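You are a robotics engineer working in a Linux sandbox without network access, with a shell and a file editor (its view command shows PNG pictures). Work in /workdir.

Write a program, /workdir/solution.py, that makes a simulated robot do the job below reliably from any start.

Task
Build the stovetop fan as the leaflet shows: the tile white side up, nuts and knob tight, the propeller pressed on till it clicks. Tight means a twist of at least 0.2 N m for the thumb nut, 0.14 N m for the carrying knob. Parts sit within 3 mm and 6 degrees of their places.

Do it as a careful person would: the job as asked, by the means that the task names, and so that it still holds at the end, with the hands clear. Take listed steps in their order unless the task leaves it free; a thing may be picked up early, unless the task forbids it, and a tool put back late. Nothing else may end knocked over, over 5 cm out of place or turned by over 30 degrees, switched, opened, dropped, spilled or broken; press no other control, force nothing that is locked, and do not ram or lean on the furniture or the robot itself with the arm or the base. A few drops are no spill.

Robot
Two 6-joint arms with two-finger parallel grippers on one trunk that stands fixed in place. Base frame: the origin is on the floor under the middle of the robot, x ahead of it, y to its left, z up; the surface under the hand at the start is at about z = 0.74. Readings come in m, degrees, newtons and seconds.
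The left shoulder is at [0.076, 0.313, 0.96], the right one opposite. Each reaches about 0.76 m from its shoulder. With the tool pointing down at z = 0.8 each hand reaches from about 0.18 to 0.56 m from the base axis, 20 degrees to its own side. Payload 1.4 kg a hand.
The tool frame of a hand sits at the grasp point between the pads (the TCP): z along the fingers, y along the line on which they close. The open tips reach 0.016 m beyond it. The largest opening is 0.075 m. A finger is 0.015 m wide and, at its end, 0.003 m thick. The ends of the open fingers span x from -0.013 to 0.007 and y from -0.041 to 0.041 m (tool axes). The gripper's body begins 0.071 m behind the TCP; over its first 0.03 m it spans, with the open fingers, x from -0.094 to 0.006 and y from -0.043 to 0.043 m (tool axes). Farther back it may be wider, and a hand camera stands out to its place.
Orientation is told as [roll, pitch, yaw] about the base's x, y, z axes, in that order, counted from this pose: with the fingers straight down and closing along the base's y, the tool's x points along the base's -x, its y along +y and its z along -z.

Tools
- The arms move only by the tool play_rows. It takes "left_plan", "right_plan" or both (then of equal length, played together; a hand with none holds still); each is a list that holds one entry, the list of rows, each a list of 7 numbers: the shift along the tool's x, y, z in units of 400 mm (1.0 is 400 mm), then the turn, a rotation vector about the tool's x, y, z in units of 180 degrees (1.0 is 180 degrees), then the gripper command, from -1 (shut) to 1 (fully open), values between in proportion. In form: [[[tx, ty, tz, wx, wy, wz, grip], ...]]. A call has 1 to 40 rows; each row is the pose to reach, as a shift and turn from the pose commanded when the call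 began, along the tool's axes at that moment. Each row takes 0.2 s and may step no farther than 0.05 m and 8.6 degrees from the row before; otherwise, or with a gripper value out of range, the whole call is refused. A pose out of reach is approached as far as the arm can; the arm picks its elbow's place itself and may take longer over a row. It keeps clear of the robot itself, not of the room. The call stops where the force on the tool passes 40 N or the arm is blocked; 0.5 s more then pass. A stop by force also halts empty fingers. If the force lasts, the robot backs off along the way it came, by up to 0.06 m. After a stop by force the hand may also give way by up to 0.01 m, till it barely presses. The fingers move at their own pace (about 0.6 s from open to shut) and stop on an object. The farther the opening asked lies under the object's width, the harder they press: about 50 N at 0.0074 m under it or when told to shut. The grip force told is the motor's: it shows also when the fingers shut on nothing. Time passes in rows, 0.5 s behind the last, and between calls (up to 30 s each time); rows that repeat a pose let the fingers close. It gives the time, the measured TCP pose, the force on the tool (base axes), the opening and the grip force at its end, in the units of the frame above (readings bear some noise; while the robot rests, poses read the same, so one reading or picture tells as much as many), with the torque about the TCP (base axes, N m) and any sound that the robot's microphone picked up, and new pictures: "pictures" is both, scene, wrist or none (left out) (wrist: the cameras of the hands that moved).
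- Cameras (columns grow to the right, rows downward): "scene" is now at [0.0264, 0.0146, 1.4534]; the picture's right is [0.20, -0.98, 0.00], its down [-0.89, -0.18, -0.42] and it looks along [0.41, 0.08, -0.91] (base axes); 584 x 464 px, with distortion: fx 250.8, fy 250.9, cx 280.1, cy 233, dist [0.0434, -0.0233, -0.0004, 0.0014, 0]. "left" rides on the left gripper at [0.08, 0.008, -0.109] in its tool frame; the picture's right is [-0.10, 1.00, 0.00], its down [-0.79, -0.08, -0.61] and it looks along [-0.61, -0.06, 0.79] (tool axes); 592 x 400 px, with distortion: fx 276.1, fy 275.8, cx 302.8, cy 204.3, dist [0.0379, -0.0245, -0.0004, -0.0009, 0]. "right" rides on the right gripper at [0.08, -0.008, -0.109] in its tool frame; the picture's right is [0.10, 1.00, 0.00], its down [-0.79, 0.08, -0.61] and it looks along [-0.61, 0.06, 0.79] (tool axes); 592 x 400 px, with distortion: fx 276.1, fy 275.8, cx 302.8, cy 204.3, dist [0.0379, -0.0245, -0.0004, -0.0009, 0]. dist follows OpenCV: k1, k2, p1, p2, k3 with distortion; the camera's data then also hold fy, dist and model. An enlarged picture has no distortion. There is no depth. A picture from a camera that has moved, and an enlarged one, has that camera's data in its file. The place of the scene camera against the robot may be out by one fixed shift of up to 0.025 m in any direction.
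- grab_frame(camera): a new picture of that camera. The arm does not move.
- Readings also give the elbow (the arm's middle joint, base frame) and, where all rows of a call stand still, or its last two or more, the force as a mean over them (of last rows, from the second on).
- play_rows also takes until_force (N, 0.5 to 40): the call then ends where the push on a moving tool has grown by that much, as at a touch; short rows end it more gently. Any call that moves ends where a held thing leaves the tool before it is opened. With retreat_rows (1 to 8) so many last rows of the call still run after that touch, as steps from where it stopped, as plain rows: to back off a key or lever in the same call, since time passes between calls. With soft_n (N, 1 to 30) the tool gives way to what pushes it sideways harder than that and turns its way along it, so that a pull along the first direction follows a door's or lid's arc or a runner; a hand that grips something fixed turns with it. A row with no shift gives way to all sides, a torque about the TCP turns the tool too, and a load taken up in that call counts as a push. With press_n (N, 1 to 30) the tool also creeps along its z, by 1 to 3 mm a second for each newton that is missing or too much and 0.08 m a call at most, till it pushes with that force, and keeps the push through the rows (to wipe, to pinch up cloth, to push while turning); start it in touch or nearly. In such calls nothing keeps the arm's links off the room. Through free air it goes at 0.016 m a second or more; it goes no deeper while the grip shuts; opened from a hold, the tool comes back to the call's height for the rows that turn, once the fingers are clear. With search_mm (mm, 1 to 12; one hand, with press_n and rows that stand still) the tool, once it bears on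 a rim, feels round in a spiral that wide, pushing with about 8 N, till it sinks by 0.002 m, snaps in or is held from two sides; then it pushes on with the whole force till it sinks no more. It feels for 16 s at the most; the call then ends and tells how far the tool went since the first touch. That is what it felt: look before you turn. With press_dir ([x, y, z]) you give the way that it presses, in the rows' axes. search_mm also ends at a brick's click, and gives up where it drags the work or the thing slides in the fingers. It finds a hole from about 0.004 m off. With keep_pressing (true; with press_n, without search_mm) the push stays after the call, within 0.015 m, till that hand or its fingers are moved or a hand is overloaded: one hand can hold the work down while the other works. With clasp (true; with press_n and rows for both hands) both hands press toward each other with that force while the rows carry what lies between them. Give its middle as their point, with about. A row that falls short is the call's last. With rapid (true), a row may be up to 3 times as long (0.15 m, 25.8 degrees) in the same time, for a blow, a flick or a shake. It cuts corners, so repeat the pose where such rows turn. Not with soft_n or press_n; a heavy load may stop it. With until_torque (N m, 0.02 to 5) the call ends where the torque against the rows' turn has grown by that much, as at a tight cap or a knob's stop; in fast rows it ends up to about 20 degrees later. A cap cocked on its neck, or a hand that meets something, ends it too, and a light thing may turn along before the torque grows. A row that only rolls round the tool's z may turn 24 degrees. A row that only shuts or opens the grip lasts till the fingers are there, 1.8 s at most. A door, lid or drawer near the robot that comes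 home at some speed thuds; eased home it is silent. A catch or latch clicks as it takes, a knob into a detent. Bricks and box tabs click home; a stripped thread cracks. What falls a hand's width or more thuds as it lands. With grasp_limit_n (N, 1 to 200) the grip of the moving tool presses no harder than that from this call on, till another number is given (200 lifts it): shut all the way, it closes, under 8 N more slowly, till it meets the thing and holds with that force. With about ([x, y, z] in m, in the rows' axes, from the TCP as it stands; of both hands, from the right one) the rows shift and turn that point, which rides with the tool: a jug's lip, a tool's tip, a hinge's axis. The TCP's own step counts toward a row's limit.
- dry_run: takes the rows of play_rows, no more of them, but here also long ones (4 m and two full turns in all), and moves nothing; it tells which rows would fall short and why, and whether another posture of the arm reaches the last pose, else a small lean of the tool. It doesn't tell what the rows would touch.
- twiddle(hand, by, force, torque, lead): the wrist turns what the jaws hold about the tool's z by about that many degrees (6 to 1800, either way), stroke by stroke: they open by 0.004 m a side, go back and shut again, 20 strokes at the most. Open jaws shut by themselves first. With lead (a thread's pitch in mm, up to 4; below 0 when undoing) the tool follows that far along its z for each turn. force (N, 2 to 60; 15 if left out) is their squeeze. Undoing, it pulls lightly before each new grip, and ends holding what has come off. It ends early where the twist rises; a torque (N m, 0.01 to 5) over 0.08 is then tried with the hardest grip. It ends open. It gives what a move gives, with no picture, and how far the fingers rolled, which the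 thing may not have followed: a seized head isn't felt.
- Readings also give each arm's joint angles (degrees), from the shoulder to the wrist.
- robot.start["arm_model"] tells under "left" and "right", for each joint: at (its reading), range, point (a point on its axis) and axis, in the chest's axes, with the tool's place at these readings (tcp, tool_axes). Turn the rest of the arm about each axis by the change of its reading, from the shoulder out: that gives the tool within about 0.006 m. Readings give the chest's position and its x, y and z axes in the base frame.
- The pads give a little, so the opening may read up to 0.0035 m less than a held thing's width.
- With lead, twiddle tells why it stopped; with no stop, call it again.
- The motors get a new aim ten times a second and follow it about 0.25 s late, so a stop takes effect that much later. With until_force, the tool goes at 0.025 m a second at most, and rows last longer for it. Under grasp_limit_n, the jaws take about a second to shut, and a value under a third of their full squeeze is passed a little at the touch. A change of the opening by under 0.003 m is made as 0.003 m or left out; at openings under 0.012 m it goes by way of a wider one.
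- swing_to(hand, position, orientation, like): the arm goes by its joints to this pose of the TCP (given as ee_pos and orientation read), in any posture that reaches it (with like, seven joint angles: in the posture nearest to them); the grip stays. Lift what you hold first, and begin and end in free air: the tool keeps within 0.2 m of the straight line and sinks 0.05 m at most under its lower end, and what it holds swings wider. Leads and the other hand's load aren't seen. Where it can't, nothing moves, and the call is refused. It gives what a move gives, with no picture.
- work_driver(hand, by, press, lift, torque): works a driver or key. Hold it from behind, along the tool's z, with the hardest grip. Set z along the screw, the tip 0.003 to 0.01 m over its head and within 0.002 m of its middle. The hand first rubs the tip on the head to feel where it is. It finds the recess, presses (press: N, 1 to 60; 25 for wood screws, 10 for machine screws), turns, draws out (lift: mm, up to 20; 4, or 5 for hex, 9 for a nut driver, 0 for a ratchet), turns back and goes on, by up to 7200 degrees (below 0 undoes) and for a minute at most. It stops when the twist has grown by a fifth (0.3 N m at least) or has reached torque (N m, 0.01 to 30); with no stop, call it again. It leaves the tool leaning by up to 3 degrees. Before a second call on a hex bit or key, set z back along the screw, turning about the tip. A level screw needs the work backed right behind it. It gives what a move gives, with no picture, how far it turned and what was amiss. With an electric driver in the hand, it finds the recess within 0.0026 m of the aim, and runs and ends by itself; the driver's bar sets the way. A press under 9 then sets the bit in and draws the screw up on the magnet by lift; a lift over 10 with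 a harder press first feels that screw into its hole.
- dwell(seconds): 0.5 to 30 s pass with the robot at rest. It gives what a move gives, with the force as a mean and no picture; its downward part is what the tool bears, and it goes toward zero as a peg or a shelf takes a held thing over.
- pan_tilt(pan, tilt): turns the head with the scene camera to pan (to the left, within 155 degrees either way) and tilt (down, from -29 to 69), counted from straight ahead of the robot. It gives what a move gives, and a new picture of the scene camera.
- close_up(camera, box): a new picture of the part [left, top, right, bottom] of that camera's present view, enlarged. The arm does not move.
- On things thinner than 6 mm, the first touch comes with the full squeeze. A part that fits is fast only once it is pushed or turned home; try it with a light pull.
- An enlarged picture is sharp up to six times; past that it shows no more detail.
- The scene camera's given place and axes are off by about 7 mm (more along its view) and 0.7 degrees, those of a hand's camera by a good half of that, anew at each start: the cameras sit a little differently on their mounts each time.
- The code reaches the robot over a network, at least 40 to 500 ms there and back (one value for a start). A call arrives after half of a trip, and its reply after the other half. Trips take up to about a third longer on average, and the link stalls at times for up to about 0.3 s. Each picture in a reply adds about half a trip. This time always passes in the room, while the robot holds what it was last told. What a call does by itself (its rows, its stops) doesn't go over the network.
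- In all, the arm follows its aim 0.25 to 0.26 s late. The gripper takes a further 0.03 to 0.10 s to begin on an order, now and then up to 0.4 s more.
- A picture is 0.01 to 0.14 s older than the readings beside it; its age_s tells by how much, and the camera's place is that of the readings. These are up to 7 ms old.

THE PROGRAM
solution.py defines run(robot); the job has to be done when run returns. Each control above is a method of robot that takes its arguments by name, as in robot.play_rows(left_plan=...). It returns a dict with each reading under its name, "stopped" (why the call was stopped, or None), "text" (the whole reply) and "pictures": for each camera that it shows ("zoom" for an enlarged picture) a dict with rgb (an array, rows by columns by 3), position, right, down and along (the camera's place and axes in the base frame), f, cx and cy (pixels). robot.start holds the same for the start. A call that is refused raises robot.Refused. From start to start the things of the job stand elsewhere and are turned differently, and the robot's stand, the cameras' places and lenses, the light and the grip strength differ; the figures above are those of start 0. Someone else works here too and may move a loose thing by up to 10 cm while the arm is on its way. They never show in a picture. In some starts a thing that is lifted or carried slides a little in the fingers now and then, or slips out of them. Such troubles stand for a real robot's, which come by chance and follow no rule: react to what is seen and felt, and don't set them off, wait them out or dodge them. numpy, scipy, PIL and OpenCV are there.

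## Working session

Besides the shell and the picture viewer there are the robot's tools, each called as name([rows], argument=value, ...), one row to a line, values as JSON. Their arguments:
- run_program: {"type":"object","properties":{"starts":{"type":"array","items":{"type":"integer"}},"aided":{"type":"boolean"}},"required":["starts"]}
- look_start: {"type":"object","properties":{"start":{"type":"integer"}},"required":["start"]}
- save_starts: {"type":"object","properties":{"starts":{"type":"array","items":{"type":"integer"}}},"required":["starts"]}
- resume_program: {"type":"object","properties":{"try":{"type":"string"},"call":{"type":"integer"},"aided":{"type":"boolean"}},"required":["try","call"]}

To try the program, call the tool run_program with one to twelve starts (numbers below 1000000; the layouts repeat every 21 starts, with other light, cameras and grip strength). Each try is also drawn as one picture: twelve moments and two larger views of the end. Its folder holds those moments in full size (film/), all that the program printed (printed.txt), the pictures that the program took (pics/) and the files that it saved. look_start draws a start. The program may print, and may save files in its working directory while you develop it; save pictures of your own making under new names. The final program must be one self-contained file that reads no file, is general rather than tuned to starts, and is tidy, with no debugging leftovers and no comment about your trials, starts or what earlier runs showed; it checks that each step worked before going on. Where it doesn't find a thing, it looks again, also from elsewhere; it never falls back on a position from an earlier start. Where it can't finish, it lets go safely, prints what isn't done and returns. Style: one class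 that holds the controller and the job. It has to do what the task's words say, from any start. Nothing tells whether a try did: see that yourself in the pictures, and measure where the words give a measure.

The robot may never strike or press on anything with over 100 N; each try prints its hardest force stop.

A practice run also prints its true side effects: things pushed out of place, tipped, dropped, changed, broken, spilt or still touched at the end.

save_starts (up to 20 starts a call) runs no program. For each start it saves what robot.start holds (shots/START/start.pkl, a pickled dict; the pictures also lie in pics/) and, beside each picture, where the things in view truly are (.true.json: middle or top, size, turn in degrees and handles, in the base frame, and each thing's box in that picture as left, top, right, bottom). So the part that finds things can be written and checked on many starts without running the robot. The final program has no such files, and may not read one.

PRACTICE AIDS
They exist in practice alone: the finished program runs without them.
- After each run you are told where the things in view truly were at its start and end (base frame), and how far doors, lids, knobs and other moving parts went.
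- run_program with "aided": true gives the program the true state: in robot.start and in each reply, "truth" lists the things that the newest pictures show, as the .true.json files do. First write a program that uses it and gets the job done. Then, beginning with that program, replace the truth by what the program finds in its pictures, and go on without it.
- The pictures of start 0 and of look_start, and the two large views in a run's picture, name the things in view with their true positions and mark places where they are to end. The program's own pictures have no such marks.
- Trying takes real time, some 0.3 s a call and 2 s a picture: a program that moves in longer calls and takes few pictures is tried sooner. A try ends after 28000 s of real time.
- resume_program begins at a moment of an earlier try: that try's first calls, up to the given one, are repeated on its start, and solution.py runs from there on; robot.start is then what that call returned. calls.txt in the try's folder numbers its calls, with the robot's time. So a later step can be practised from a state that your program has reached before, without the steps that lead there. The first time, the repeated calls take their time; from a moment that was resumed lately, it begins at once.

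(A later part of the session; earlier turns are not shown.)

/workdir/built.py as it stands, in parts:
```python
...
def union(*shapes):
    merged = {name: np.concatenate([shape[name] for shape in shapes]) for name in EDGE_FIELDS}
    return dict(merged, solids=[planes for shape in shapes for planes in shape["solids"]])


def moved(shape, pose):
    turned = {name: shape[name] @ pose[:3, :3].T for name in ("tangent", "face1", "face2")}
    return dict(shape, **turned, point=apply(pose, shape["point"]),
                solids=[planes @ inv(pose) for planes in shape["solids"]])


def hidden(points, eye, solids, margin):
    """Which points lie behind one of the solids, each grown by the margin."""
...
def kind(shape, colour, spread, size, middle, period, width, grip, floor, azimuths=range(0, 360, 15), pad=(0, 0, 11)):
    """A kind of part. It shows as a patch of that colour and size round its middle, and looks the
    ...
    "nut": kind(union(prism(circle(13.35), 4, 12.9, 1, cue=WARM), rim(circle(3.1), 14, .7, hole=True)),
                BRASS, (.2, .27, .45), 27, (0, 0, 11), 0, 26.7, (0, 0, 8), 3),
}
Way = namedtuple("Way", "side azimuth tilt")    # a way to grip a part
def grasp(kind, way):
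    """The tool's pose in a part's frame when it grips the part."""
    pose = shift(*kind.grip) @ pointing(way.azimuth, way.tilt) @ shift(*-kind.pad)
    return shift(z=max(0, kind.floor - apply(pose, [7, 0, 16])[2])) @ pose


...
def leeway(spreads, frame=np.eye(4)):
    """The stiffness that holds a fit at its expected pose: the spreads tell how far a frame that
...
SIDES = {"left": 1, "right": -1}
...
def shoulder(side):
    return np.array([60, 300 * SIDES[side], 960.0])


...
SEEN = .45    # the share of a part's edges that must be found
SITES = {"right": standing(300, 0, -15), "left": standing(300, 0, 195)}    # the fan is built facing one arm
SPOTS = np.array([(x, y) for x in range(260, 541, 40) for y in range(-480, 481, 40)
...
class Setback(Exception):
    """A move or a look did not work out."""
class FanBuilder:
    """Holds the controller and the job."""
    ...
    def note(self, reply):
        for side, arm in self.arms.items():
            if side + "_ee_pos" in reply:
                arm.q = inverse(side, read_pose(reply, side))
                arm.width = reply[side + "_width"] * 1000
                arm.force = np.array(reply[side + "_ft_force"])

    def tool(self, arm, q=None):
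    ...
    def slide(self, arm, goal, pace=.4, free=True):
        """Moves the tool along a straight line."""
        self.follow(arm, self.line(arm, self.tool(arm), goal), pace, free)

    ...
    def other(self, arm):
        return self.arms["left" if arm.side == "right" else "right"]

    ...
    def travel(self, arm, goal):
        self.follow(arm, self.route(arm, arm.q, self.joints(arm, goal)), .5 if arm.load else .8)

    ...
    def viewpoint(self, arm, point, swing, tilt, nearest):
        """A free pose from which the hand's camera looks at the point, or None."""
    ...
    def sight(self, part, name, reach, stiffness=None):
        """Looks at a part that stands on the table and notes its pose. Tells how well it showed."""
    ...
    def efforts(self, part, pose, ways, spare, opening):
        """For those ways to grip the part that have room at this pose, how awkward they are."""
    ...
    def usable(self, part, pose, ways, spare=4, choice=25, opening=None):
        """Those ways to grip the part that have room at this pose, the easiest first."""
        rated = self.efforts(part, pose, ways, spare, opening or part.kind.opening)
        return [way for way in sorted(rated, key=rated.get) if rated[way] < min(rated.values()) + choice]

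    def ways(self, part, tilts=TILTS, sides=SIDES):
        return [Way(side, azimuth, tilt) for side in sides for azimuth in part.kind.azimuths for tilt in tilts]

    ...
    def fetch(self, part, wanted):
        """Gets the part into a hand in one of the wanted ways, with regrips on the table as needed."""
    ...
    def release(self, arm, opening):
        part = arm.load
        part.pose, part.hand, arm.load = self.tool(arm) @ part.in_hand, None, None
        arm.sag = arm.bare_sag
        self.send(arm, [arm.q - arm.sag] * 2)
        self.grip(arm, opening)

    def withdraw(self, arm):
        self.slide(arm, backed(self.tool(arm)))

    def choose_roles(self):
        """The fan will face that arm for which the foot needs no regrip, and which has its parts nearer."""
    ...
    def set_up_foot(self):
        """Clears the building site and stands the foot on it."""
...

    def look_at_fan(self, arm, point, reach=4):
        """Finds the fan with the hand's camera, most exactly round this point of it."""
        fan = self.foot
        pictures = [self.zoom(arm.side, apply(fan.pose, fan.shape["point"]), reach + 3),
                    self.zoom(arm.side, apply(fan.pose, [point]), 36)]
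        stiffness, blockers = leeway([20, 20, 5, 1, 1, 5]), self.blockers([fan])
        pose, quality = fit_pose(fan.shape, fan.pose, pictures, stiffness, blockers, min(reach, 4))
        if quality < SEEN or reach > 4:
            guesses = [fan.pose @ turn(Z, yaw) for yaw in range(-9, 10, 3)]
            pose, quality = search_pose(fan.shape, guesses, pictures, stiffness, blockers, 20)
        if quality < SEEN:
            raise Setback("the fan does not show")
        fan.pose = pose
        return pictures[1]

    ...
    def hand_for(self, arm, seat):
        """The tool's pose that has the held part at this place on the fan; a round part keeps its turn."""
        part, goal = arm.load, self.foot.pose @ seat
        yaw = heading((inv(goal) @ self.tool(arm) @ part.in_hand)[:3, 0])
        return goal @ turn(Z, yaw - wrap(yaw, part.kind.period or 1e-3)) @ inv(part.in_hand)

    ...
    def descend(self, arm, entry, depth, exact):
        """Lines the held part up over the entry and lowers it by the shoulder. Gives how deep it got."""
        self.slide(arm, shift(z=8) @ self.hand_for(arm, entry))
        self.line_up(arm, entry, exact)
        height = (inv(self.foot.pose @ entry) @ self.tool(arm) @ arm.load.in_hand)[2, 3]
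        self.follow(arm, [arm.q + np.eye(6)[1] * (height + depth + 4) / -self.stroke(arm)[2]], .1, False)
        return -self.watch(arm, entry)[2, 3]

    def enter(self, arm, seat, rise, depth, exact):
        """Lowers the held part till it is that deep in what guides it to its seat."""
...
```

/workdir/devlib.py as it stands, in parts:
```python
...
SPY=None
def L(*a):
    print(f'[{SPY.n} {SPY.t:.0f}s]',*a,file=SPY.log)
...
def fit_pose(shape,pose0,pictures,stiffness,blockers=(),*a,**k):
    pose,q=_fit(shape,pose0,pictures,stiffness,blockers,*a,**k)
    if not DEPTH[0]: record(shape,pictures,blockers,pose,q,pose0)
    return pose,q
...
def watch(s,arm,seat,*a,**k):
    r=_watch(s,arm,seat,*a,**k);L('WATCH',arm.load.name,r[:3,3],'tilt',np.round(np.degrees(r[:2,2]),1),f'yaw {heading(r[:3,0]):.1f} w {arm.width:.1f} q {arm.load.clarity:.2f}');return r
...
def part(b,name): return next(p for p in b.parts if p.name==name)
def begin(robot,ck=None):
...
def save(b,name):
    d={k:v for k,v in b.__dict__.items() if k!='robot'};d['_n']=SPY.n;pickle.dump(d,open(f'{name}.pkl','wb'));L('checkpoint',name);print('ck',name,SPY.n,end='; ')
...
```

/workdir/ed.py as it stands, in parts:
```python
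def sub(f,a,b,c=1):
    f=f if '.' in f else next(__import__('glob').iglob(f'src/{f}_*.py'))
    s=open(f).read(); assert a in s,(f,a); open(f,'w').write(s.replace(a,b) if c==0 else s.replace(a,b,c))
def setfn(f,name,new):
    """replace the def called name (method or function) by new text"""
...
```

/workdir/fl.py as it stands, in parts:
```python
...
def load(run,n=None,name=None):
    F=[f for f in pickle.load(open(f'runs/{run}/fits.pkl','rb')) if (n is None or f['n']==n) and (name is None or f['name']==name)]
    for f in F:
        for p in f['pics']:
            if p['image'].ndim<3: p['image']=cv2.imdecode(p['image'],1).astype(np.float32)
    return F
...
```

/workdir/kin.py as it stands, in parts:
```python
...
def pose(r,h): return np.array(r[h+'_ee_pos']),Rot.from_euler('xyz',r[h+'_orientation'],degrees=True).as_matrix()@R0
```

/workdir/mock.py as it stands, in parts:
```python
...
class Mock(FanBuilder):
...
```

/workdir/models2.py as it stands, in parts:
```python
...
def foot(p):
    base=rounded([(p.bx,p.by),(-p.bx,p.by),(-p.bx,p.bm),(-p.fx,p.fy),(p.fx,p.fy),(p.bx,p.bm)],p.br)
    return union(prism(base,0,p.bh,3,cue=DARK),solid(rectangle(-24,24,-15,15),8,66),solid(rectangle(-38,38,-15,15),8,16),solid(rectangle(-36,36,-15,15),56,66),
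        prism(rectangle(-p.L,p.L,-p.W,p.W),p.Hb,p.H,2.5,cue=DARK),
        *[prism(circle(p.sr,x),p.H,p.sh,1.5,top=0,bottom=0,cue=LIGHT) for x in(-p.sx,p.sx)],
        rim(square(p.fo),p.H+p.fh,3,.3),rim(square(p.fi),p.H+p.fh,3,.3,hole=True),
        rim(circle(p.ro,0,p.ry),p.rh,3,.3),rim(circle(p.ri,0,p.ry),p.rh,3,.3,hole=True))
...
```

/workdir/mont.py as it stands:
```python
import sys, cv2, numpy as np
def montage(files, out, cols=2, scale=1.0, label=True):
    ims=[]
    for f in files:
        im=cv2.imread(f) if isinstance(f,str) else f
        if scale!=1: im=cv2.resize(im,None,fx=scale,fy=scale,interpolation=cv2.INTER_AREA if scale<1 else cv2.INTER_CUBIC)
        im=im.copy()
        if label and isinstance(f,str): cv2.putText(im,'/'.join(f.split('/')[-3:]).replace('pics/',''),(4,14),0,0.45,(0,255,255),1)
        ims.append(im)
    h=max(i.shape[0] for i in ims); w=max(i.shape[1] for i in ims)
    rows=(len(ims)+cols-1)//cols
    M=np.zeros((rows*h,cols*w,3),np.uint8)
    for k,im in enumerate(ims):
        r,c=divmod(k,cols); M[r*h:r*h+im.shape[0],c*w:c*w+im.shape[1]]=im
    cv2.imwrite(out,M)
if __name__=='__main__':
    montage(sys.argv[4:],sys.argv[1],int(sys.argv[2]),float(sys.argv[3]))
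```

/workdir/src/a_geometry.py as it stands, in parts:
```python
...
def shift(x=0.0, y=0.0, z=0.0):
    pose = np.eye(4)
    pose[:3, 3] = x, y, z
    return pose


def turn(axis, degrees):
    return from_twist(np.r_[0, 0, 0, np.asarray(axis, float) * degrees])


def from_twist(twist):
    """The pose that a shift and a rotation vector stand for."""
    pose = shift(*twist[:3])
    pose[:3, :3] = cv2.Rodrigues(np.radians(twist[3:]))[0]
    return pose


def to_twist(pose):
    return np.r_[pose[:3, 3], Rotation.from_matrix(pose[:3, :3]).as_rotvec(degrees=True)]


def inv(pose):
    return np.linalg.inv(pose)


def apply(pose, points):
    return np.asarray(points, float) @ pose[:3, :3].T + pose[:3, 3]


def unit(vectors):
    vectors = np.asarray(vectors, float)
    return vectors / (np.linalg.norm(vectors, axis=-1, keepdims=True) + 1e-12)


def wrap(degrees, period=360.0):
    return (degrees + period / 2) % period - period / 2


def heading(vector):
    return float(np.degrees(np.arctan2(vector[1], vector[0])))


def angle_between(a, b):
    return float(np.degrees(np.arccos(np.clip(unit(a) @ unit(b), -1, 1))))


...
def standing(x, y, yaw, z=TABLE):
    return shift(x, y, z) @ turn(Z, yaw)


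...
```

```bash
cd /workdir && cat devlib.py mock.py mock2.py dev_a.py dev_b.py dev_c.py mk.sh ed.py lg fl.py
```

```text
import pickle,os
np.set_printoptions(precision=2,suppress=True,linewidth=200)
def truth_pose(t):
    n=t['name'].split()[-1]; c=np.array(t['centre'])*1000
    return standing(c[0],c[1],t['yaw'])@shift(*{'foot':(0,18.5,0),'block':(0,3.5,0),'motor':(0,21.5,0)}.get(n,(0,0,0)))
def small(p): return {k:(np.clip(np.rint(v),0,255).astype(np.uint8) if k=='image' else v) for k,v in p.items() if isinstance(k,str)}
def draw(pic,shape,pose,blockers=(),g=.7,a=None):
    if a is None: a=np.ascontiguousarray((255*(np.clip(pic['image'][:,:,::-1],0,255)/255.)**g).astype(np.uint8))
    e=visible_edges(shape,pose,pic,blockers)
    if len(e['index']):
      e['spread']=np.hypot(.6,.15*e['scale']);e['offset'],e['merit']=edge_candidates(pic,e,4);gap,tr=match_edges(e,e['pixel'],e['spread'])
      for u,t in zip(e['pixel'],tr): cv2.circle(a,tuple(np.rint(u*16).astype(int)),12,(0,255,0) if t>.4 else (0,0,255),-1,cv2.LINE_AA,4)
    return a
class Spy:
    """wraps the robot: counts calls, logs"""
    def __init__(s,robot,n=0): s._r=robot;s.n=n;s.start=robot.start;s.Refused=robot.Refused;s.t=0;s.truth=None;s.log=open('log.txt','w',buffering=1)
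    def __getattr__(s,name):
        f=getattr(s._r,name)
        def g(**k):
            s.n+=1;r=f(**k);s.t=r.get('time',s.t);s.last=r
            if r.get('truth'): s.truth=r['truth']
            if r.get('stopped') or name in('twiddle',) or 'press_n' in k or r.get('sound') or r.get('sounds'): L(name,{a:b for a,b in k.items() if 'plan' not in a},'->',' | '.join(l for l in r['text'].split('\n') if not l.startswith(('left_','right_','chest','head','time','left joints','right joints')))[:600])
            return r
        return g
SPY=None
def L(*a):
    print(f'[{SPY.n} {SPY.t:.0f}s]',*a,file=SPY.log)
_search,_fit=search_pose,fit_pose
def named(shape): return next((n for n,k in KINDS.items() if len(k.shape['point'])==len(shape['point']) and len(k.shape['solids'])==len(shape['solids'])),'fan' if len(shape['point'])>300 else 'fing')
DEPTH=[0];FITS=[]
def record(shape,pictures,blockers,pose,q,guess):
    d=to_twist(inv(guess)@pose);L(f'  fit {named(shape)} q={q:.2f} at',pose[:3,3],f'yaw {heading(pose[:3,0]):.1f} tilt {angle_between(pose[:3,2],Z):.1f} d',d)
    os.makedirs('fits',exist_ok=True)
    for i,p in enumerate(pictures): cv2.imwrite(f'fits/{SPY.n:04d}_{named(shape)}{i}.jpg',draw(p,shape,pose,blockers),[1,88])
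    FITS.append(dict(n=SPY.n,name=named(shape),pose=pose,q=q,blockers=blockers,guess=guess,pics=[dict(small(p),image=cv2.imencode('.png',small(p)['image'])[1]) for p in pictures]))
def search_pose(shape,guesses,pictures,stiffness,blockers=(),*a,**k):
    DEPTH[0]+=1;pose,q=_search(shape,guesses,pictures,stiffness,blockers,*a,**k);DEPTH[0]-=1
    record(shape,pictures,blockers,pose,q,guesses[len(guesses)//2]);return pose,q
def fit_pose(shape,pose0,pictures,stiffness,blockers=(),*a,**k):
    pose,q=_fit(shape,pose0,pictures,stiffness,blockers,*a,**k)
    if not DEPTH[0]: record(shape,pictures,blockers,pose,q,pose0)
    return pose,q
_follow=FanBuilder.follow
def follow(s,arm,path,*a,**k):
    q0=arm.q;r=_follow(s,arm,path,*a,**k);e=arm.q-path[-1]
    L(f'    mv {arm.side[0]} {arm.load.name if arm.load else ""} d',np.round(path[-1]-q0,1),'err',e,'mm',np.round((forward(arm.side,arm.q)-forward(arm.side,path[-1]))[:3,3],1),'F',arm.force,'sag',np.round(arm.sag,1));return r
FanBuilder.follow=follow
_watch=FanBuilder.watch
def watch(s,arm,seat,*a,**k):
    r=_watch(s,arm,seat,*a,**k);L('WATCH',arm.load.name,r[:3,3],'tilt',np.round(np.degrees(r[:2,2]),1),f'yaw {heading(r[:3,0]):.1f} w {arm.width:.1f} q {arm.load.clarity:.2f}');return r
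FanBuilder.watch=watch
def part(b,name): return next(p for p in b.parts if p.name==name)
def begin(robot,ck=None):
    global SPY
    SPY=Spy(robot)
    if ck is None: return FanBuilder(SPY)
    b=FanBuilder.__new__(FanBuilder);d=pickle.load(open('/workdir/runs/'+ck,'rb'));SPY.n=d.pop('_n');b.__dict__.update(d);b.robot=SPY
    for p in b.parts:
        p.kind=KINDS[p.name]
        if p is not b.foot or len(b.parts)==11: p.shape=p.kind.shape
    for a in b.arms.values():
        if not hasattr(a,'sag'): a.sag=np.zeros(6);a.moves=np.full(6,2)
    return b
def save(b,name):
    d={k:v for k,v in b.__dict__.items() if k!='robot'};d['_n']=SPY.n;pickle.dump(d,open(f'{name}.pkl','wb'));L('checkpoint',name);print('ck',name,SPY.n,end='; ')
def guarded(f):
    def run(robot):
        import traceback
        try: f(robot)
        except Exception as e: L(traceback.format_exc());print('EXC',repr(e)[:200])
        pickle.dump(FITS,open('fits.pkl','wb'))
    return run
def stereo(b,arms,t,guess,tag=''):
    pics=[];keep=b.foot.pose
    for a in arms:
        b.foot.pose=keep
        p=b.look_at_fan(a,guess[:3,3],15 if not hasattr(a,'seen') else 4);a.seen=1
        pics.append(dict(p,pose=keep@inv(b.foot.pose)@p['pose']))
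    b.foot.pose=keep
    P,q=fit_pose(t.shape,keep@guess,pics,leeway([5,5,5,5,5,5]),b.blockers([t]),3)
    R=inv(keep)@P;L('STEREO',tag,R[:3,3],'tilt',np.round(np.degrees(R[:2,2]),1),f'yaw {heading(R[:3,0]):.1f} q {q:.2f}');return R
def snap(b,o,pt,r=22):
    pic=b.zoom(o.side,apply(b.foot.pose,[pt]),r);cv2.imwrite(f'side{SPY.n:04d}.png',(255*(pic['image'][::-1,::-1,::-1].clip(0,255)/255)**.7).astype(np.uint8))
import json,glob,sys,time,traceback
exec(open('built.py').read())
np.set_printoptions(precision=1,suppress=True,linewidth=200)
def truth_pose(t):
    n=t['name'].split()[-1]; c=np.array(t['centre'])*1000
    return standing(c[0],c[1],t['yaw'])@shift(*{'foot':(0,18.5,0),'block':(0,3.5,0),'motor':(0,21.5,0)}.get(n,(0,0,0)))
def things(s): return json.load(open(glob.glob(f'shots/{s}/pics/*scene*.true.json')[0]))['things']
class Mock(FanBuilder):
    def __init__(s,start):
        s.random=np.random.default_rng(0);s.hist=[];s.rowsn=0
        s.arms={side:SimpleNamespace(side=side,offsets=np.zeros(6),opening=OPEN,width=OPEN,load=None,sag=np.zeros(6),moves=np.full(6,2)) for side in SIDES}
        for side,a in s.arms.items():
            a.aim=a.q=inverse(side,shift(170,490*SIDES[side],950)@pointing(60*SIDES[side],10));a.mount=shift(80,0,-109)@turn(Y,-37.7)@turn(Z,90)
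        s.parts=[]
        T=things(start)
        for name,kind in KINDS.items():
            for t in T:
                if t['name'].split()[-1]==name: s.parts.append(SimpleNamespace(name=name,kind=kind,shape=kind.shape,pose=truth_pose(t),hand=None,fitted=False))
        s.foot=s.parts[0];s.clutter=[]
    def send(s,arm,aims,openings=None,**o):
        arm.q=arm.aim=aims[-1];s.rowsn+=len(aims)+3
        if openings: arm.opening=arm.width=openings[-1]
    def sight(s,*a,**k): return True
    def inspect(s,arm): arm.width=arm.load.kind.width
    def pick(s,part,way): s.hist.append(f'{part.name[:3]}:{way.side[0]}{way.azimuth:.0f}/{way.tilt}');super().pick(part,way)
    def put(s,part,pose): s.hist.append(f'>({pose[0,3]:.0f},{pose[1,3]:.0f})');super().put(part,pose)
if __name__=='__main__':
  for st in map(int,sys.argv[1:]):
    b=Mock(st);t=time.time()
    try: b.set_up_foot()
    except Setback as e: b.hist.append('!!'+str(e))
    print(st,f'{time.time()-t:.0f}s {b.rowsn*.2:.0f}s',*b.hist)
exec(open('mock.py').read().split("if __name__")[0])
SEATS=dict(thermometer=shift(0,-57.9,7.3),tile=shift(z=73.5),spacer=shift(60,0,73.5),spacer2=shift(-60,0,73.5),block=shift(z=84),nut=shift(60,0,90.5),nut2=shift(-60,0,90.5),knob=shift(z=175.5),motor=shift(0,-26.7,123.4),propeller=shift(0,-58,138.4)@turn(X,90))
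b=Mock(1);b.front=b.arms['right'];b.rear=b.arms['left'];P={p.name:p for p in b.parts};b.parts=[b.foot]
for yaw,x in ((-15,300),(-25,300),(-5,300)):
  b.foot.pose=standing(x,0,yaw);b.foot.shape=b.foot.kind.shape;print('== yaw',yaw)
  for n,seat in SEATS.items():
    p=P[n.rstrip('2')];out=[]
    for side in SIDES:
      for tilt in ((-30,-20,-10,0,20,45) if n=='propeller' else (0,15,30,35,40,45) ):
        if n[:4] in('spac','tile','bloc') and tilt>15: continue
        az=range(0,360,5) if not p.kind.period or n=='propeller' else p.kind.azimuths
        r=b.efforts(p,b.foot.pose@seat,[Way(side,a,tilt) for a in az],3,p.kind.width+8)
        if r:
            A=sorted(w.azimuth for w in r);runs=[]
            for a in A:
                if runs and a-runs[-1][1]==5: runs[-1][1]=a
                else: runs.append([a,a])
            w=min(r,key=r.get);out.append(f'{side[0]}{tilt}:'+','.join(f'{a}-{c}' if a!=c else str(a) for a,c in runs)+f'({w.azimuth}:{r[w]-abs(tilt):.0f})')
    print(n,*out);b.foot.shape=union(b.foot.shape,moved(p.shape,seat))
@guarded
def run(robot):
    b=begin(robot)
    for arm in b.arms.values(): b.find_mount(arm)
    b.cameras['scene']=make_picture(b.call('pan_tilt',pan=0,tilt=55)['pictures']['scene'])
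    b.survey();b.calibrate();b.survey()
    L([a.offsets for a in b.arms.values()],to_twist(b.head_error))
    for p in b.parts: L(p.name,None if p.pose is None else (p.pose[:3,3],round(heading(p.pose[:3,0]))))
    save(b,'cal')
@guarded
def run(robot):
    b=begin(robot,'014_start1/site.pkl')
    st=lambda az,ts:[(s,az,t) for s in SIDES for t in ts]
    b.insert(part(b,'thermometer'),shift(0,-57.9,7),4.1,st(90,(38,)),.6);save(b,'thermo')
    b.lay_tile(part(b,'tile'),shift(0,0,73.2),st(90,(0,10,20)));save(b,'tile')
    b.insert(part(b,'spacer'),shift(60,0,73.2),30,st(90,(0,10,20)),.4)
    b.insert(part(b,'spacer'),shift(-60,0,73.2),30,st(90,(0,10,20)),.4);save(b,'spacers')
@guarded
def run(robot):
    b=begin(robot,'026_start1/over.pkl');b.note(robot.start)
    n=[p for p in b.parts if p.name=='nut'][0];a=n.hand;o=b.other(a)
    seat=shift(-60,0,89.5)
    entry=seat@shift(z=13)
    zz=[96]
    def look(tag):
        zz[0]=stereo(b,[a,o],n,shift(-60,0,zz[0]),tag)[2,3];snap(b,o,(-60,0,100));L('hand',(inv(b.foot.pose)@b.tool(a))[:3,3],b.foot.pose[:3,3])
    b.watch(a,entry,15)
    b.enter(a,seat,13,6,.35);look('down')
    def hand(az,dz=0): return b.joints(a,b.foot.pose@shift(-60,0,zz[0]+dz)@grasp(n.kind,Way('',az,0)))
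    for k in range(32):
        aims=b.lead(a,[hand(az,-2 if k<4 else 0) for az in np.linspace(225,135,14)[1:]],1)
        t=SPY.t;r=b.send(a,[a.aim]+aims,[24.2]*(len(aims)+1),until_torque=.25);L('turn',len(aims),round(SPY.t-t,1),r,'e',a.q-hand(135),a.force,SPY.last['right_wrist_torque'],a.width,SPY.last['right_grasp_force'])
        aims=b.lead(a,[hand(az) for az in np.linspace(135,225,14)[1:]],1)
        t=SPY.t;r=b.send(a,[a.aim]+aims,[36]*(len(aims)+1));L('back',round(SPY.t-t,1),r,'e',a.q-hand(225),(forward(a.side,a.q)-forward(a.side,hand(225)))[:3,3])
        if k%4==3: look(k)
#!/bin/bash
cd /workdir; python3 - "$@" <<'P'
import sys,glob
parts=[open(f).read().rstrip('\n') for f in sorted(glob.glob('src/*.py'))]
out=''
for p in parts: out+=('' if not out else '\n\n' if p.startswith('    ') else '\n\n\n')+p
open('built.py','w').write(out+'\n')
for f in sys.argv[1:]: out+='\n\n\n'+open(f).read()
open('solution.py','w').write(out.rstrip('\n')+'\n')
P
def sub(f,a,b,c=1):
    f=f if '.' in f else next(__import__('glob').iglob(f'src/{f}_*.py'))
    s=open(f).read(); assert a in s,(f,a); open(f,'w').write(s.replace(a,b) if c==0 else s.replace(a,b,c))
def setfn(f,name,new):
    """replace the def called name (method or function) by new text"""
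    import re
    f=f if '.' in f else next(__import__('glob').iglob(f'src/{f}_*.py'))
    s=open(f).read();m=re.search(r'^( *)def '+name+r'\(',s,re.M);assert m,(f,name);ind=m.group(1)
    e=re.search(r'\n+(?= {0,%d}\S)'%len(ind),s[m.end():]);end=m.end()+e.start() if e else len(s.rstrip('\n'))
    new=new.strip('\n')
    open(f,'w').write(s[:m.start()]+new+s[end:] if new else s[:m.start()].rstrip('\n')+s[end:])
#!/bin/bash
# lg RUN : log without fits and moves
grep -v "  fit\|  mv\|^    \|^  File" /workdir/runs/$1*/log.txt | cut -c1-${2:-170}
import pickle
exec(open('built.py').read());exec(open('devlib.py').read().split('class Spy')[0])
def load(run,n=None,name=None):
    F=[f for f in pickle.load(open(f'runs/{run}/fits.pkl','rb')) if (n is None or f['n']==n) and (name is None or f['name']==name)]
    for f in F:
        for p in f['pics']:
            if p['image'].ndim<3: p['image']=cv2.imdecode(p['image'],1).astype(np.float32)
    return F
def show(p,g=.55,box=None,k=2):
    a=(255*(np.clip(p['image'][:,:,::-1],0,255)/255.)**g).astype(np.uint8)
    if box: a=a[box[1]:box[3],box[0]:box[2]]
    return cv2.resize(a,None,fx=k,fy=k,interpolation=cv2.INTER_CUBIC)
```

View /workdir/start0/pics/000_scene.png

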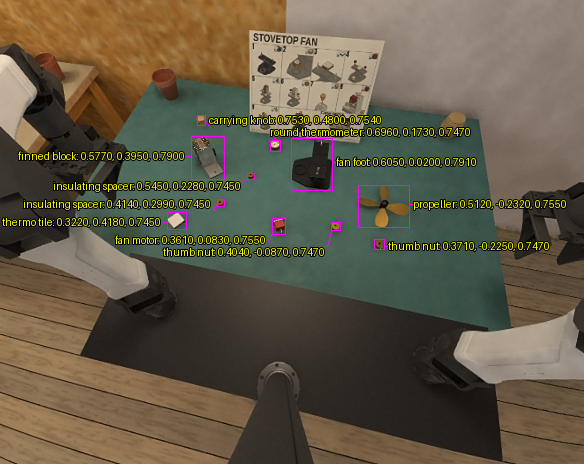

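```bash
cd /workdir && ls tmp | head -100; ls runs; cat shots/1/pics/*scene*.true.json | python3 -c "
import json,sys
d=json.load(sys.stdin)
for t in d['things']: print({k:v for k,v in t.items() if k!='box'})"
```

```text
O.pkl
V.pkl
V2.pkl
m.png
m2.png
m3.png
001_start0
004_start8
005_start9
006_start1
006_start12
007_start1
007_start2
008_start0
008_start1
008_start10
008_start11
008_start2
008_start3
008_start4
008_start5
008_start6
008_start7
008_start8
008_start9
009_start1
009_start8
010_start1
011_start0
011_start12
011_start14
011_start16
011_start3
011_start5
011_start9
012_start1
012_start5
013_start1
014_start1
015_start1
016_start1
017_start1
018_start1
019_start1
020_start1
021_start1
022_start1
023_start1
024_start1
025_start1
026_start1
027_start1
028_start1
{'name': 'fan foot', 'centre': [0.314, -0.025, 0.791], 'size': [0.15, 0.137, 0.103], 'yaw': -60.0, 'tilt': 0, 'foot_top_z': [0.74, 0.843]}
{'name': 'round thermometer', 'centre': [0.57, -0.135, 0.747], 'size': [0.038, 0.038, 0.015], 'yaw': -151.0, 'tilt': 0, 'foot_top_z': [0.74, 0.755]}
{'name': 'thermo tile', 'centre': [0.479, 0.093, 0.745], 'size': [0.04, 0.04, 0.01], 'yaw': -38.0, 'tilt': 0, 'foot_top_z': [0.74, 0.75]}
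{'name': 'finned block', 'centre': [0.587, 0.217, 0.79], 'size': [0.15, 0.059, 0.101], 'yaw': -105.0, 'tilt': 0, 'foot_top_z': [0.74, 0.841]}
{'name': 'fan motor', 'centre': [0.453, -0.207, 0.755], 'size': [0.038, 0.03, 0.043], 'yaw': -101.0, 'tilt': 90, 'foot_top_z': [0.74, 0.77]}
{'name': 'insulating spacer', 'centre': [0.545, 0.029, 0.745], 'size': [0.022, 0.022, 0.01], 'yaw': 3.0, 'tilt': 0, 'foot_top_z': [0.74, 0.75]}
{'name': 'insulating spacer', 'centre': [0.477, 0.157, 0.745], 'size': [0.022, 0.022, 0.01], 'yaw': 69.0, 'tilt': 0, 'foot_top_z': [0.74, 0.75]}
{'name': 'thumb nut', 'centre': [0.508, -0.279, 0.747], 'size': [0.027, 0.027, 0.014], 'yaw': -176.0, 'tilt': 0, 'foot_top_z': [0.74, 0.754]}
{'name': 'thumb nut', 'centre': [0.381, -0.318, 0.747], 'size': [0.027, 0.027, 0.014], 'yaw': 40.0, 'tilt': 0, 'foot_top_z': [0.74, 0.754]}
{'name': 'carrying knob', 'centre': [0.672, -0.027, 0.754], 'size': [0.03, 0.03, 0.029], 'yaw': -23.0, 'tilt': 0, 'foot_top_z': [0.74, 0.769]}
{'name': 'propeller', 'centre': [0.539, -0.455, 0.755], 'size': [0.16, 0.16, 0.031], 'yaw': 47.0, 'tilt': 0, 'foot_top_z': [0.74, 0.771]}
```

```bash
cd /workdir && ls pics | head -50; ls runs/00[1-5]*/ ; ls runs/001_start0/pics | head -30
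```

```text
runs/001_start0/:
calls.txt
film
film.png
pics
printed.txt
solution.py

runs/004_start8/:
calls.txt
film
film.png
pics
printed.txt
solution.py

runs/005_start9/:
calls.txt
film
film.png
log.pkl
pics
printed.txt
solution.py
000_left.json
000_left.png
000_right.json
000_right.png
000_scene.json
000_scene.png
001_zoom.json
001_zoom.png
002_zoom.json
002_zoom.png
003_zoom.json
003_zoom.png
004_zoom.json
004_zoom.png
005_zoom.json
005_zoom.png
006_zoom.json
006_zoom.png
007_zoom.json
007_zoom.png
008_zoom.json
008_zoom.png
009_zoom.json
009_zoom.png
010_zoom.json
010_zoom.png
011_zoom.json
011_zoom.png
```

```bash
cd /workdir && python3 mont.py tmp/m.png 4 0.7 runs/001_start0/pics/00[1-9]_zoom.png runs/001_start0/pics/01[0-2]_zoom.png
```

```text
(no output)
```

View /workdir/tmp/m.png

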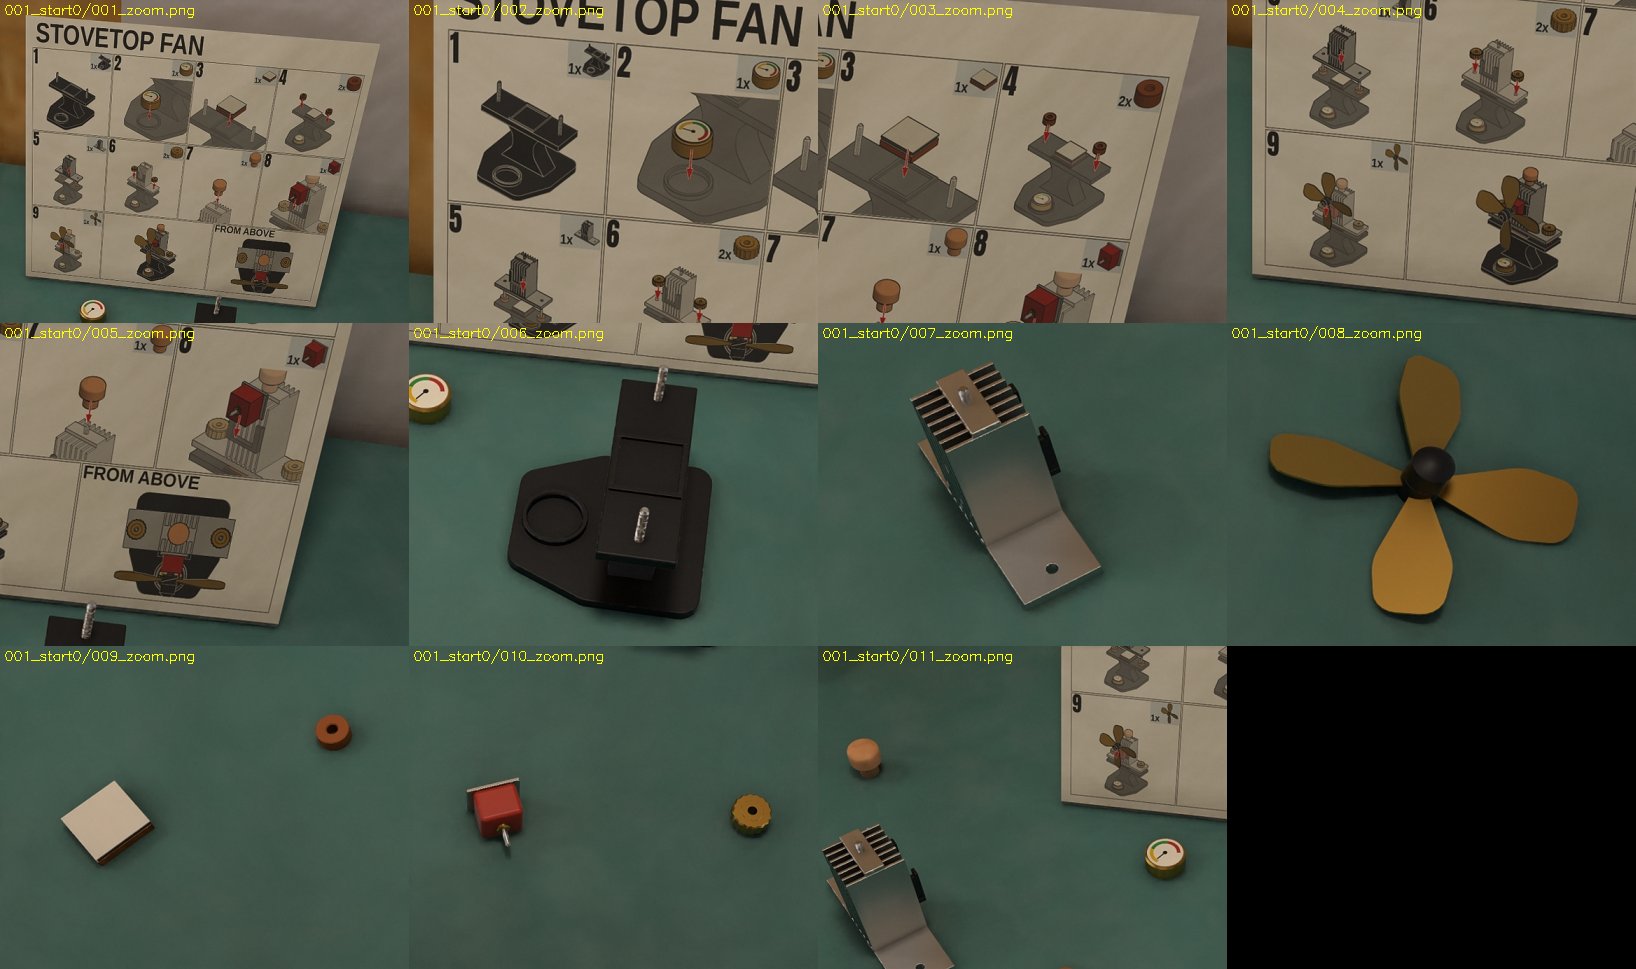

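```bash
cd /workdir && cat > mock2.py <<'E'
exec(open('mock.py').read().split("if __name__")[0])
SEATS=dict(thermometer=shift(0,-57.9,7.3),tile=shift(z=73.5),spacer=shift(60,0,73.5),spacer2=shift(-60,0,73.5),block=shift(z=84),nut=shift(60,0,90.5),nut2=shift(-60,0,90.5),knob=shift(z=175.5),motor=shift(0,-26.7,123.4),propeller=shift(0,-58,138.4)@turn(X,90))
b=Mock(1);b.front=b.arms['right'];b.rear=b.arms['left'];P={p.name:p for p in b.parts};b.parts=[b.foot]
for x,y,yaw in eval(sys.argv[1]):
  b.foot.pose=standing(x,y,yaw);b.foot.shape=b.foot.kind.shape;print('==',x,y,yaw,'foot',[f'{w.side[0]}{w.azimuth}/{w.tilt}' for w in b.usable(b.foot,b.foot.pose,b.ways(b.foot,(0,20)),8,100)])
  for n,seat in SEATS.items():
    p=P[n.rstrip('2')];out=[]
    for side in SIDES:
      for tilt in dict(propeller=(-30,-20),thermometer=(0,35),motor=(35,40),knob=(0,10)).get(n,(0,)):
        az=range(0,360,5) if not p.kind.period or n=='propeller' else p.kind.azimuths
        r=b.efforts(p,b.foot.pose@seat,[Way(side,a,tilt) for a in az],3,p.kind.width+8)
        if r:
            A=sorted(w.azimuth for w in r);runs=[]
            for a in A:
                if runs and a-runs[-1][1]==5: runs[-1][1]=a
                else: runs.append([a,a])
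            w=min(r,key=r.get);out.append(f'{side[0]}{tilt}:'+','.join(f'{a}-{c}' if a!=c else str(a) for a,c in runs)+f'({w.azimuth}:{r[w]-abs(tilt):.0f})')
    if n[:3] not in('til','spa'): print(' ',n[:5],*out)
    b.foot.shape=union(b.foot.shape,moved(p.shape,seat))
E
./mk.sh; python3 mock2.py "[(300,60,-15),(320,60,-15),(300,100,-15),(320,100,-20),(340,80,-25),(300,140,-15)]"
```

```text
== 300 60 -15 foot ['l0/0', 'r0/0', 'r180/0']
  therm l0:240-300(300:2) r35:75-120(75:1)
  block l0:0,270(0:5) r0:180(180:35)
  nut l0:0-40,320-355(335:0) r0:0-30,320-355(330:11)
  nut2 l0:210-220(220:19) r0:140-190(140:7)
  knob l0:0-85,215-355(330:18) l10:0-80,220-355(330:0) r10:35-110(70:14)
  motor r35:90(90:4) r40:90(90:5)
  prope r-30:15-135(80:7) r-20:25-110(45:10)
== 320 60 -15 foot ['l0/0', 'r0/0']
  therm l0:240-300(300:3) r35:65-120(65:0)
  block l0:0,270(0:8) r0:180(180:40)
  nut l0:0-40,320-355(335:0) r0:0-5,320-355(325:15)
  nut2 l0:215-220(220:26) r0:140-190(140:7)
  knob l0:10-85,220-295(295:23) l10:0-75,230-355(330:0)
  motor r35:90(90:5) r40:90(90:5)
  prope r-30:15-140(90:7) r-20:10-125(65:7)
== 300 100 -15 foot ['l0/0', 'r0/0', 'r180/0']
  therm l0:240-300(300:3) r35:75-120(75:1)
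  block l0:0,90,270(0:3)
  nut l0:0-40,320-355(340:0) r0:320-340(325:22)
  nut2 l0:215-220(220:28) r0:140-195(170:11)
  knob l0:0-90,220-355(335:13) l10:0-85,225-355(335:0)
  motor r35:90(90:4) r40:90(90:4)
  prope r-30:5-145(100:5) r-20:25-135(70:7)
== 320 100 -20 foot ['l0/0', 'r0/0', 'r180/0']
  therm l0:240-300(300:4) r35:70-120(75:0)
  block l0:0,90,270(0:2)
  nut l0:0-40,320-355(345:0) r0:320-335(330:27)
  nut2 r0:140-195(180:15)
  knob l0:0-95,230-355(340:16) l10:0-90,235-355(340:0)
  motor r35:90(90:3) r40:90(90:3)
  prope r-30:10-150(105:3) r-20:20-140(70:6)
== 340 80 -25 foot ['l0/0', 'r0/0', 'r180/0', 'l0/20', 'r0/20']
  therm l0:240-300(300:4) l35:70(70:42) r35:70-120(75:0)
  block l0:0,90,270(0:7)
  nut l0:0-40,320-355(350:1) r0:320-345(330:23)
  nut2 r0:140-200(180:14)
  knob l0:30-100,235-305(260:24) l10:0-90,245-355(345:0)
  motor r35:90(90:3) r40:90(90:3)
  prope r-30:10-150(100:3) r-20:20-140(55:9)
== 300 140 -15 foot ['l0/0', 'r0/0', 'r180/0']
  therm l0:240-300(300:3) r35:75-120(75:0)
  block l0:0,90,270(0:2)
  nut l0:0-40,320-355(345:0)
  nut2 l0:220(220:41) r0:175-195(185:24)
  knob l0:0-95,225-355(340:10) l10:0-90,235-355(340:0)
  motor r35:90(90:3) r40:90(90:3)
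  prope r-30:5-145(110:4) r-20:25-145(80:4)
```

```bash
cd /workdir
python3 - <<'E'
from ed import *
sub('k','SITES = {"right": standing(300, 0, -15), "left": standing(300, 0, 195)}','SITES = {"right": standing(300, 70, -15), "left": standing(300, -70, 195)}')
sub('k','''                arm.force = np.array(reply[side + "_ft_force"])
''','''                arm.force, arm.torque = np.array(reply[side + "_ft_force"]), np.array(reply[side + "_wrist_torque"])
''')
sub('c','BRASS, (.2, .27, .45), 27, (0, 0, 11), 0, 26.7, (0, 0, 8), 3),','BRASS, (.2, .27, .45), 27, (0, 0, 11), 0, 26.7, (0, 0, 8), 3, range(0, 360, 10)),')
setfn('n','lay_tile','''
    def lay_tile(self, tile, seat, rise):
        """The frame fits too closely for a straight drop: one corner goes in first and is drawn into its nook."""
        arm = self.bring(tile, seat, rise, (0, 10, 20))
        nook = np.sign(apply(inv(self.foot.pose), shoulder(arm.side))) * [1, 1, 0]

        def cocked(off, up, angle=4.5):
            return seat @ shift(*nook * (20 - off) + Z * up) @ turn(unit(np.cross(Z, nook)), angle) @ shift(*-nook * 20)

        self.descend(arm, cocked(3, rise), rise, .9)
        for pull in range(4, 9):
            before = self.watch(arm, seat)[:3, 3] * nook
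            self.slide(arm, self.hand_for(arm, cocked(-pull, -1)), .15, False)
            after = self.watch(arm, seat)[:3, 3] * nook
            if after[:2].min() > -.5 and np.max(after - before) < .5:
                break
        self.slide(arm, self.hand_for(arm, cocked(-2, -1, 0)), .2, False)
        self.release(arm, 50)
        self.withdraw(arm)
        self.confirm(arm, tile, seat)
''')
setfn('n','bring','''
    def is_in_view(self, part, seat, eye):
        """Whether the fan leaves most of a part at this place in sight."""
        points = apply(seat, part.shape["point"][::4])
        return hidden(points, apply(inv(self.foot.pose), eye), self.foot.shape["solids"], -.5).mean() < .3

    def bring(self, part, seat, rise, tilts, sides=SIDES):
        """Fetches the part and holds it over its seat, in a way that has room there and lets the camera see it."""
        entry = seat @ shift(z=rise + 4)
        ways = [way for way in self.ways(part, tilts, sides) if self.is_in_view(
            part, entry, (self.foot.pose @ entry @ grasp(part.kind, way) @ self.arms[way.side].mount)[:3, 3])]
        wanted = {way._replace(azimuth=(way.azimuth - yaw) % 360): yaw
                  for way in self.usable(part, self.foot.pose @ seat, ways, 6, opening=part.kind.width + 8)[::-1]
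                  for yaw in range(0, 360, part.kind.period or part.kind.azimuths.step)}
        way = self.fetch(part, list(wanted))
        arm = part.hand
        self.travel(arm, self.foot.pose @ seat @ shift(z=rise + 25) @ turn(Z, wanted[way]) @ inv(part.in_hand))
        self.watch(arm, seat, 15)
        return arm
''')
setfn('n','insert','''
    def insert(self, part, seat, rise, tilts, exact):
        arm = self.bring(part, seat, rise, tilts)
        self.enter(arm, seat, rise, min(rise, 5), exact)
        for _ in range(4):
            if self.watch(arm, seat)[2, 3] < 1:
                break
            self.slide(arm, shift(z=-2) @ self.hand_for(arm, seat), .15, False)
        self.release(arm, part.kind.width + 10)
        self.withdraw(arm)
        self.confirm(arm, part, seat)
''')
setfn('n','confirm','''
    def measure(self, arm, part, seat):
        """The pose of a part on the fan as seen from its seat, from two sides."""
        fan, point, views = self.foot, apply(seat, part.kind.middle), []
        for viewer, swing, tilt in [(arm, None, None), *itertools.product((arm, self.other(arm)), (0, -50, 50), (30, 10))]:
            tool = self.tool(arm) if swing is None else self.viewpoint(viewer, apply(fan.pose, point), swing, tilt, 170)
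            if tool is None or not self.is_in_view(part, seat, (tool @ viewer.mount)[:3, 3]):
                continue
            eye = apply(inv(fan.pose) @ tool, viewer.mount[:3, 3])
            if any(angle_between(eye - point, view["pose"][:3, 3] - point) < 35 for view in views):
                continue
            if swing is not None:
                self.travel(viewer, tool)
            picture = self.look_at_fan(viewer, point, 4 if swing is None else 15, part.kind.size / 2 + 16)
            views.append(dict(picture, pose=inv(fan.pose) @ picture["pose"]))
            if len(views) == 2:
                break
        pose, quality = fit_pose(part.shape, seat, views, leeway([3, 3, 3, 3, 3, 3]), fan.shape["solids"])
        if quality < SEEN:
            raise Setback(f"the {part.name} does not show in its place")
        return inv(seat) @ pose

    def confirm(self, arm, part, seat):
        """Checks that the part sits in its place, and counts it to the fan from now on."""
        fan = self.foot
        yaw = heading((inv(fan.pose @ seat) @ part.pose)[:3, 0])
        seat = seat @ turn(Z, yaw - wrap(yaw, part.kind.period or 1e-3))
        error = to_twist(self.measure(arm, part, seat))
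        part.pose = fan.pose @ seat @ from_twist(error)
        if np.linalg.norm(error[:3]) > 2.5 or np.hypot(*error[3:5]) > 4:
            raise Setback(f"the {part.name} does not sit in its place")
        fan.shape = union(fan.shape, moved(part.shape, seat @ standing(*error[[0, 1, 5]], 0)))
        self.parts = [other for other in self.parts if other is not part]
''')
sub('n','def look_at_fan(self, arm, point, reach=4):','def look_at_fan(self, arm, point, reach=4, margin=36):')
sub('n','apply(fan.pose, [point]), 36)]','apply(fan.pose, [point]), margin)]')
E
cat >> devlib.py <<'E'
_send=FanBuilder.send;KD=[]
def send(s,arm,aims,*a,**k):
    r=_send(s,arm,aims,*a,**k);KD.append((SPY.n,arm.side,arm.aim,arm.q,arm.force,arm.torque,arm.load.name if arm.load else '',SPY.last.get(arm.side+'_grasp_force'),arm.width));return r
FanBuilder.send=send
_measure=FanBuilder.measure
def measure(s,arm,p,seat):
    r=_measure(s,arm,p,seat);L('MEASURE',p.name,to_twist(r));return r
FanBuilder.measure=measure
_pick=FanBuilder.pick
def pick(s,p,way):
    L('PICK',p.name,tuple(way),p.pose[:2,3]);return _pick(s,p,way)
FanBuilder.pick=pick
E
python3 - <<'E'
from ed import *
sub('devlib.py',"pickle.dump(FITS,open('fits.pkl','wb'))","pickle.dump(FITS,open('fits.pkl','wb'));pickle.dump(KD,open('kd.pkl','wb'))")
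E
cat > dev_b.py <<'E'
@guarded
def run(robot):
    b=begin(robot,'012_start1/cal.pkl');b.note(robot.start)
    b.choose_roles();L('front',b.front.side);b.set_up_foot();save(b,'site')
    b.insert(part(b,'thermometer'),shift(0,-57.9,7.3),4.1,(35,40),.6);save(b,'thermo')
    b.lay_tile(part(b,'tile'),shift(0,0,73.5),2);save(b,'tile')
    b.insert(part(b,'spacer'),shift(60,0,73.5),29,(0,10,20),.35)
    b.insert(part(b,'spacer'),shift(-60,0,73.5),29,(0,10,20),.35);save(b,'spacers')
    b.insert(part(b,'block'),shift(0,0,83.7),19,(0,10),.35);save(b,'block')
E
./mk.sh devlib.py dev_b.py
```

```text
(no output)
```

resume_program(try="012_start1", call=70)

```text
start 1: the program ran to its end; ended at 203 s after 43 calls; force stops 0; side effects: none; picture: runs/029_start1/film.png
truly, at the start (base frame, m): fan foot middle [0.314, -0.025, 0.791], turned -60.0 degrees; round thermometer middle [0.57, -0.135, 0.747], turned -151.0 degrees; thermo tile middle [0.479, 0.093, 0.745], turned -38.0 degrees; finned block middle [0.587, 0.217, 0.79], turned -105.0 degrees; fan motor middle [0.453, -0.207, 0.755], turned -101.0 degrees; insulating spacer middle [0.545, 0.029, 0.745], turned 3.0 degrees; insulating spacer middle [0.477, 0.157, 0.745], turned 69.0 degrees; thumb nut middle [0.508, -0.279, 0.747], turned -176.0 degrees; thumb nut middle [0.381, -0.318, 0.747], turned 40.0 degrees; carrying knob middle [0.672, -0.027, 0.754], turned -23.0 degrees; propeller middle [0.539, -0.455, 0.755], turned 47.0 degrees
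truly, at the end (base frame, m): fan foot middle [0.31, 0.058, 0.791], turned -14.0 degrees; round thermometer middle [0.566, -0.135, 0.747], turned -154.0 degrees; thermo tile middle [0.479, 0.093, 0.745], turned -38.0 degrees; finned block middle [0.587, 0.217, 0.79], turned -105.0 degrees; fan motor middle [0.453, -0.207, 0.755], turned -101.0 degrees; insulating spacer middle [0.545, 0.029, 0.745], turned 3.0 degrees; insulating spacer middle [0.477, 0.157, 0.745], turned 69.0 degrees; thumb nut middle [0.508, -0.279, 0.747], turned -176.0 degrees; thumb nut middle [0.381, -0.318, 0.747], turned 40.0 degrees; carrying knob middle [0.672, -0.027, 0.754], turned -23.0 degrees; propeller middle [0.539, -0.455, 0.755], turned 47.0 degrees; leaflet middle [0.87, -0.078, 0.873], turned -91.0 degrees
ck site 96; EXC Setback('the right arm was stopped')
```

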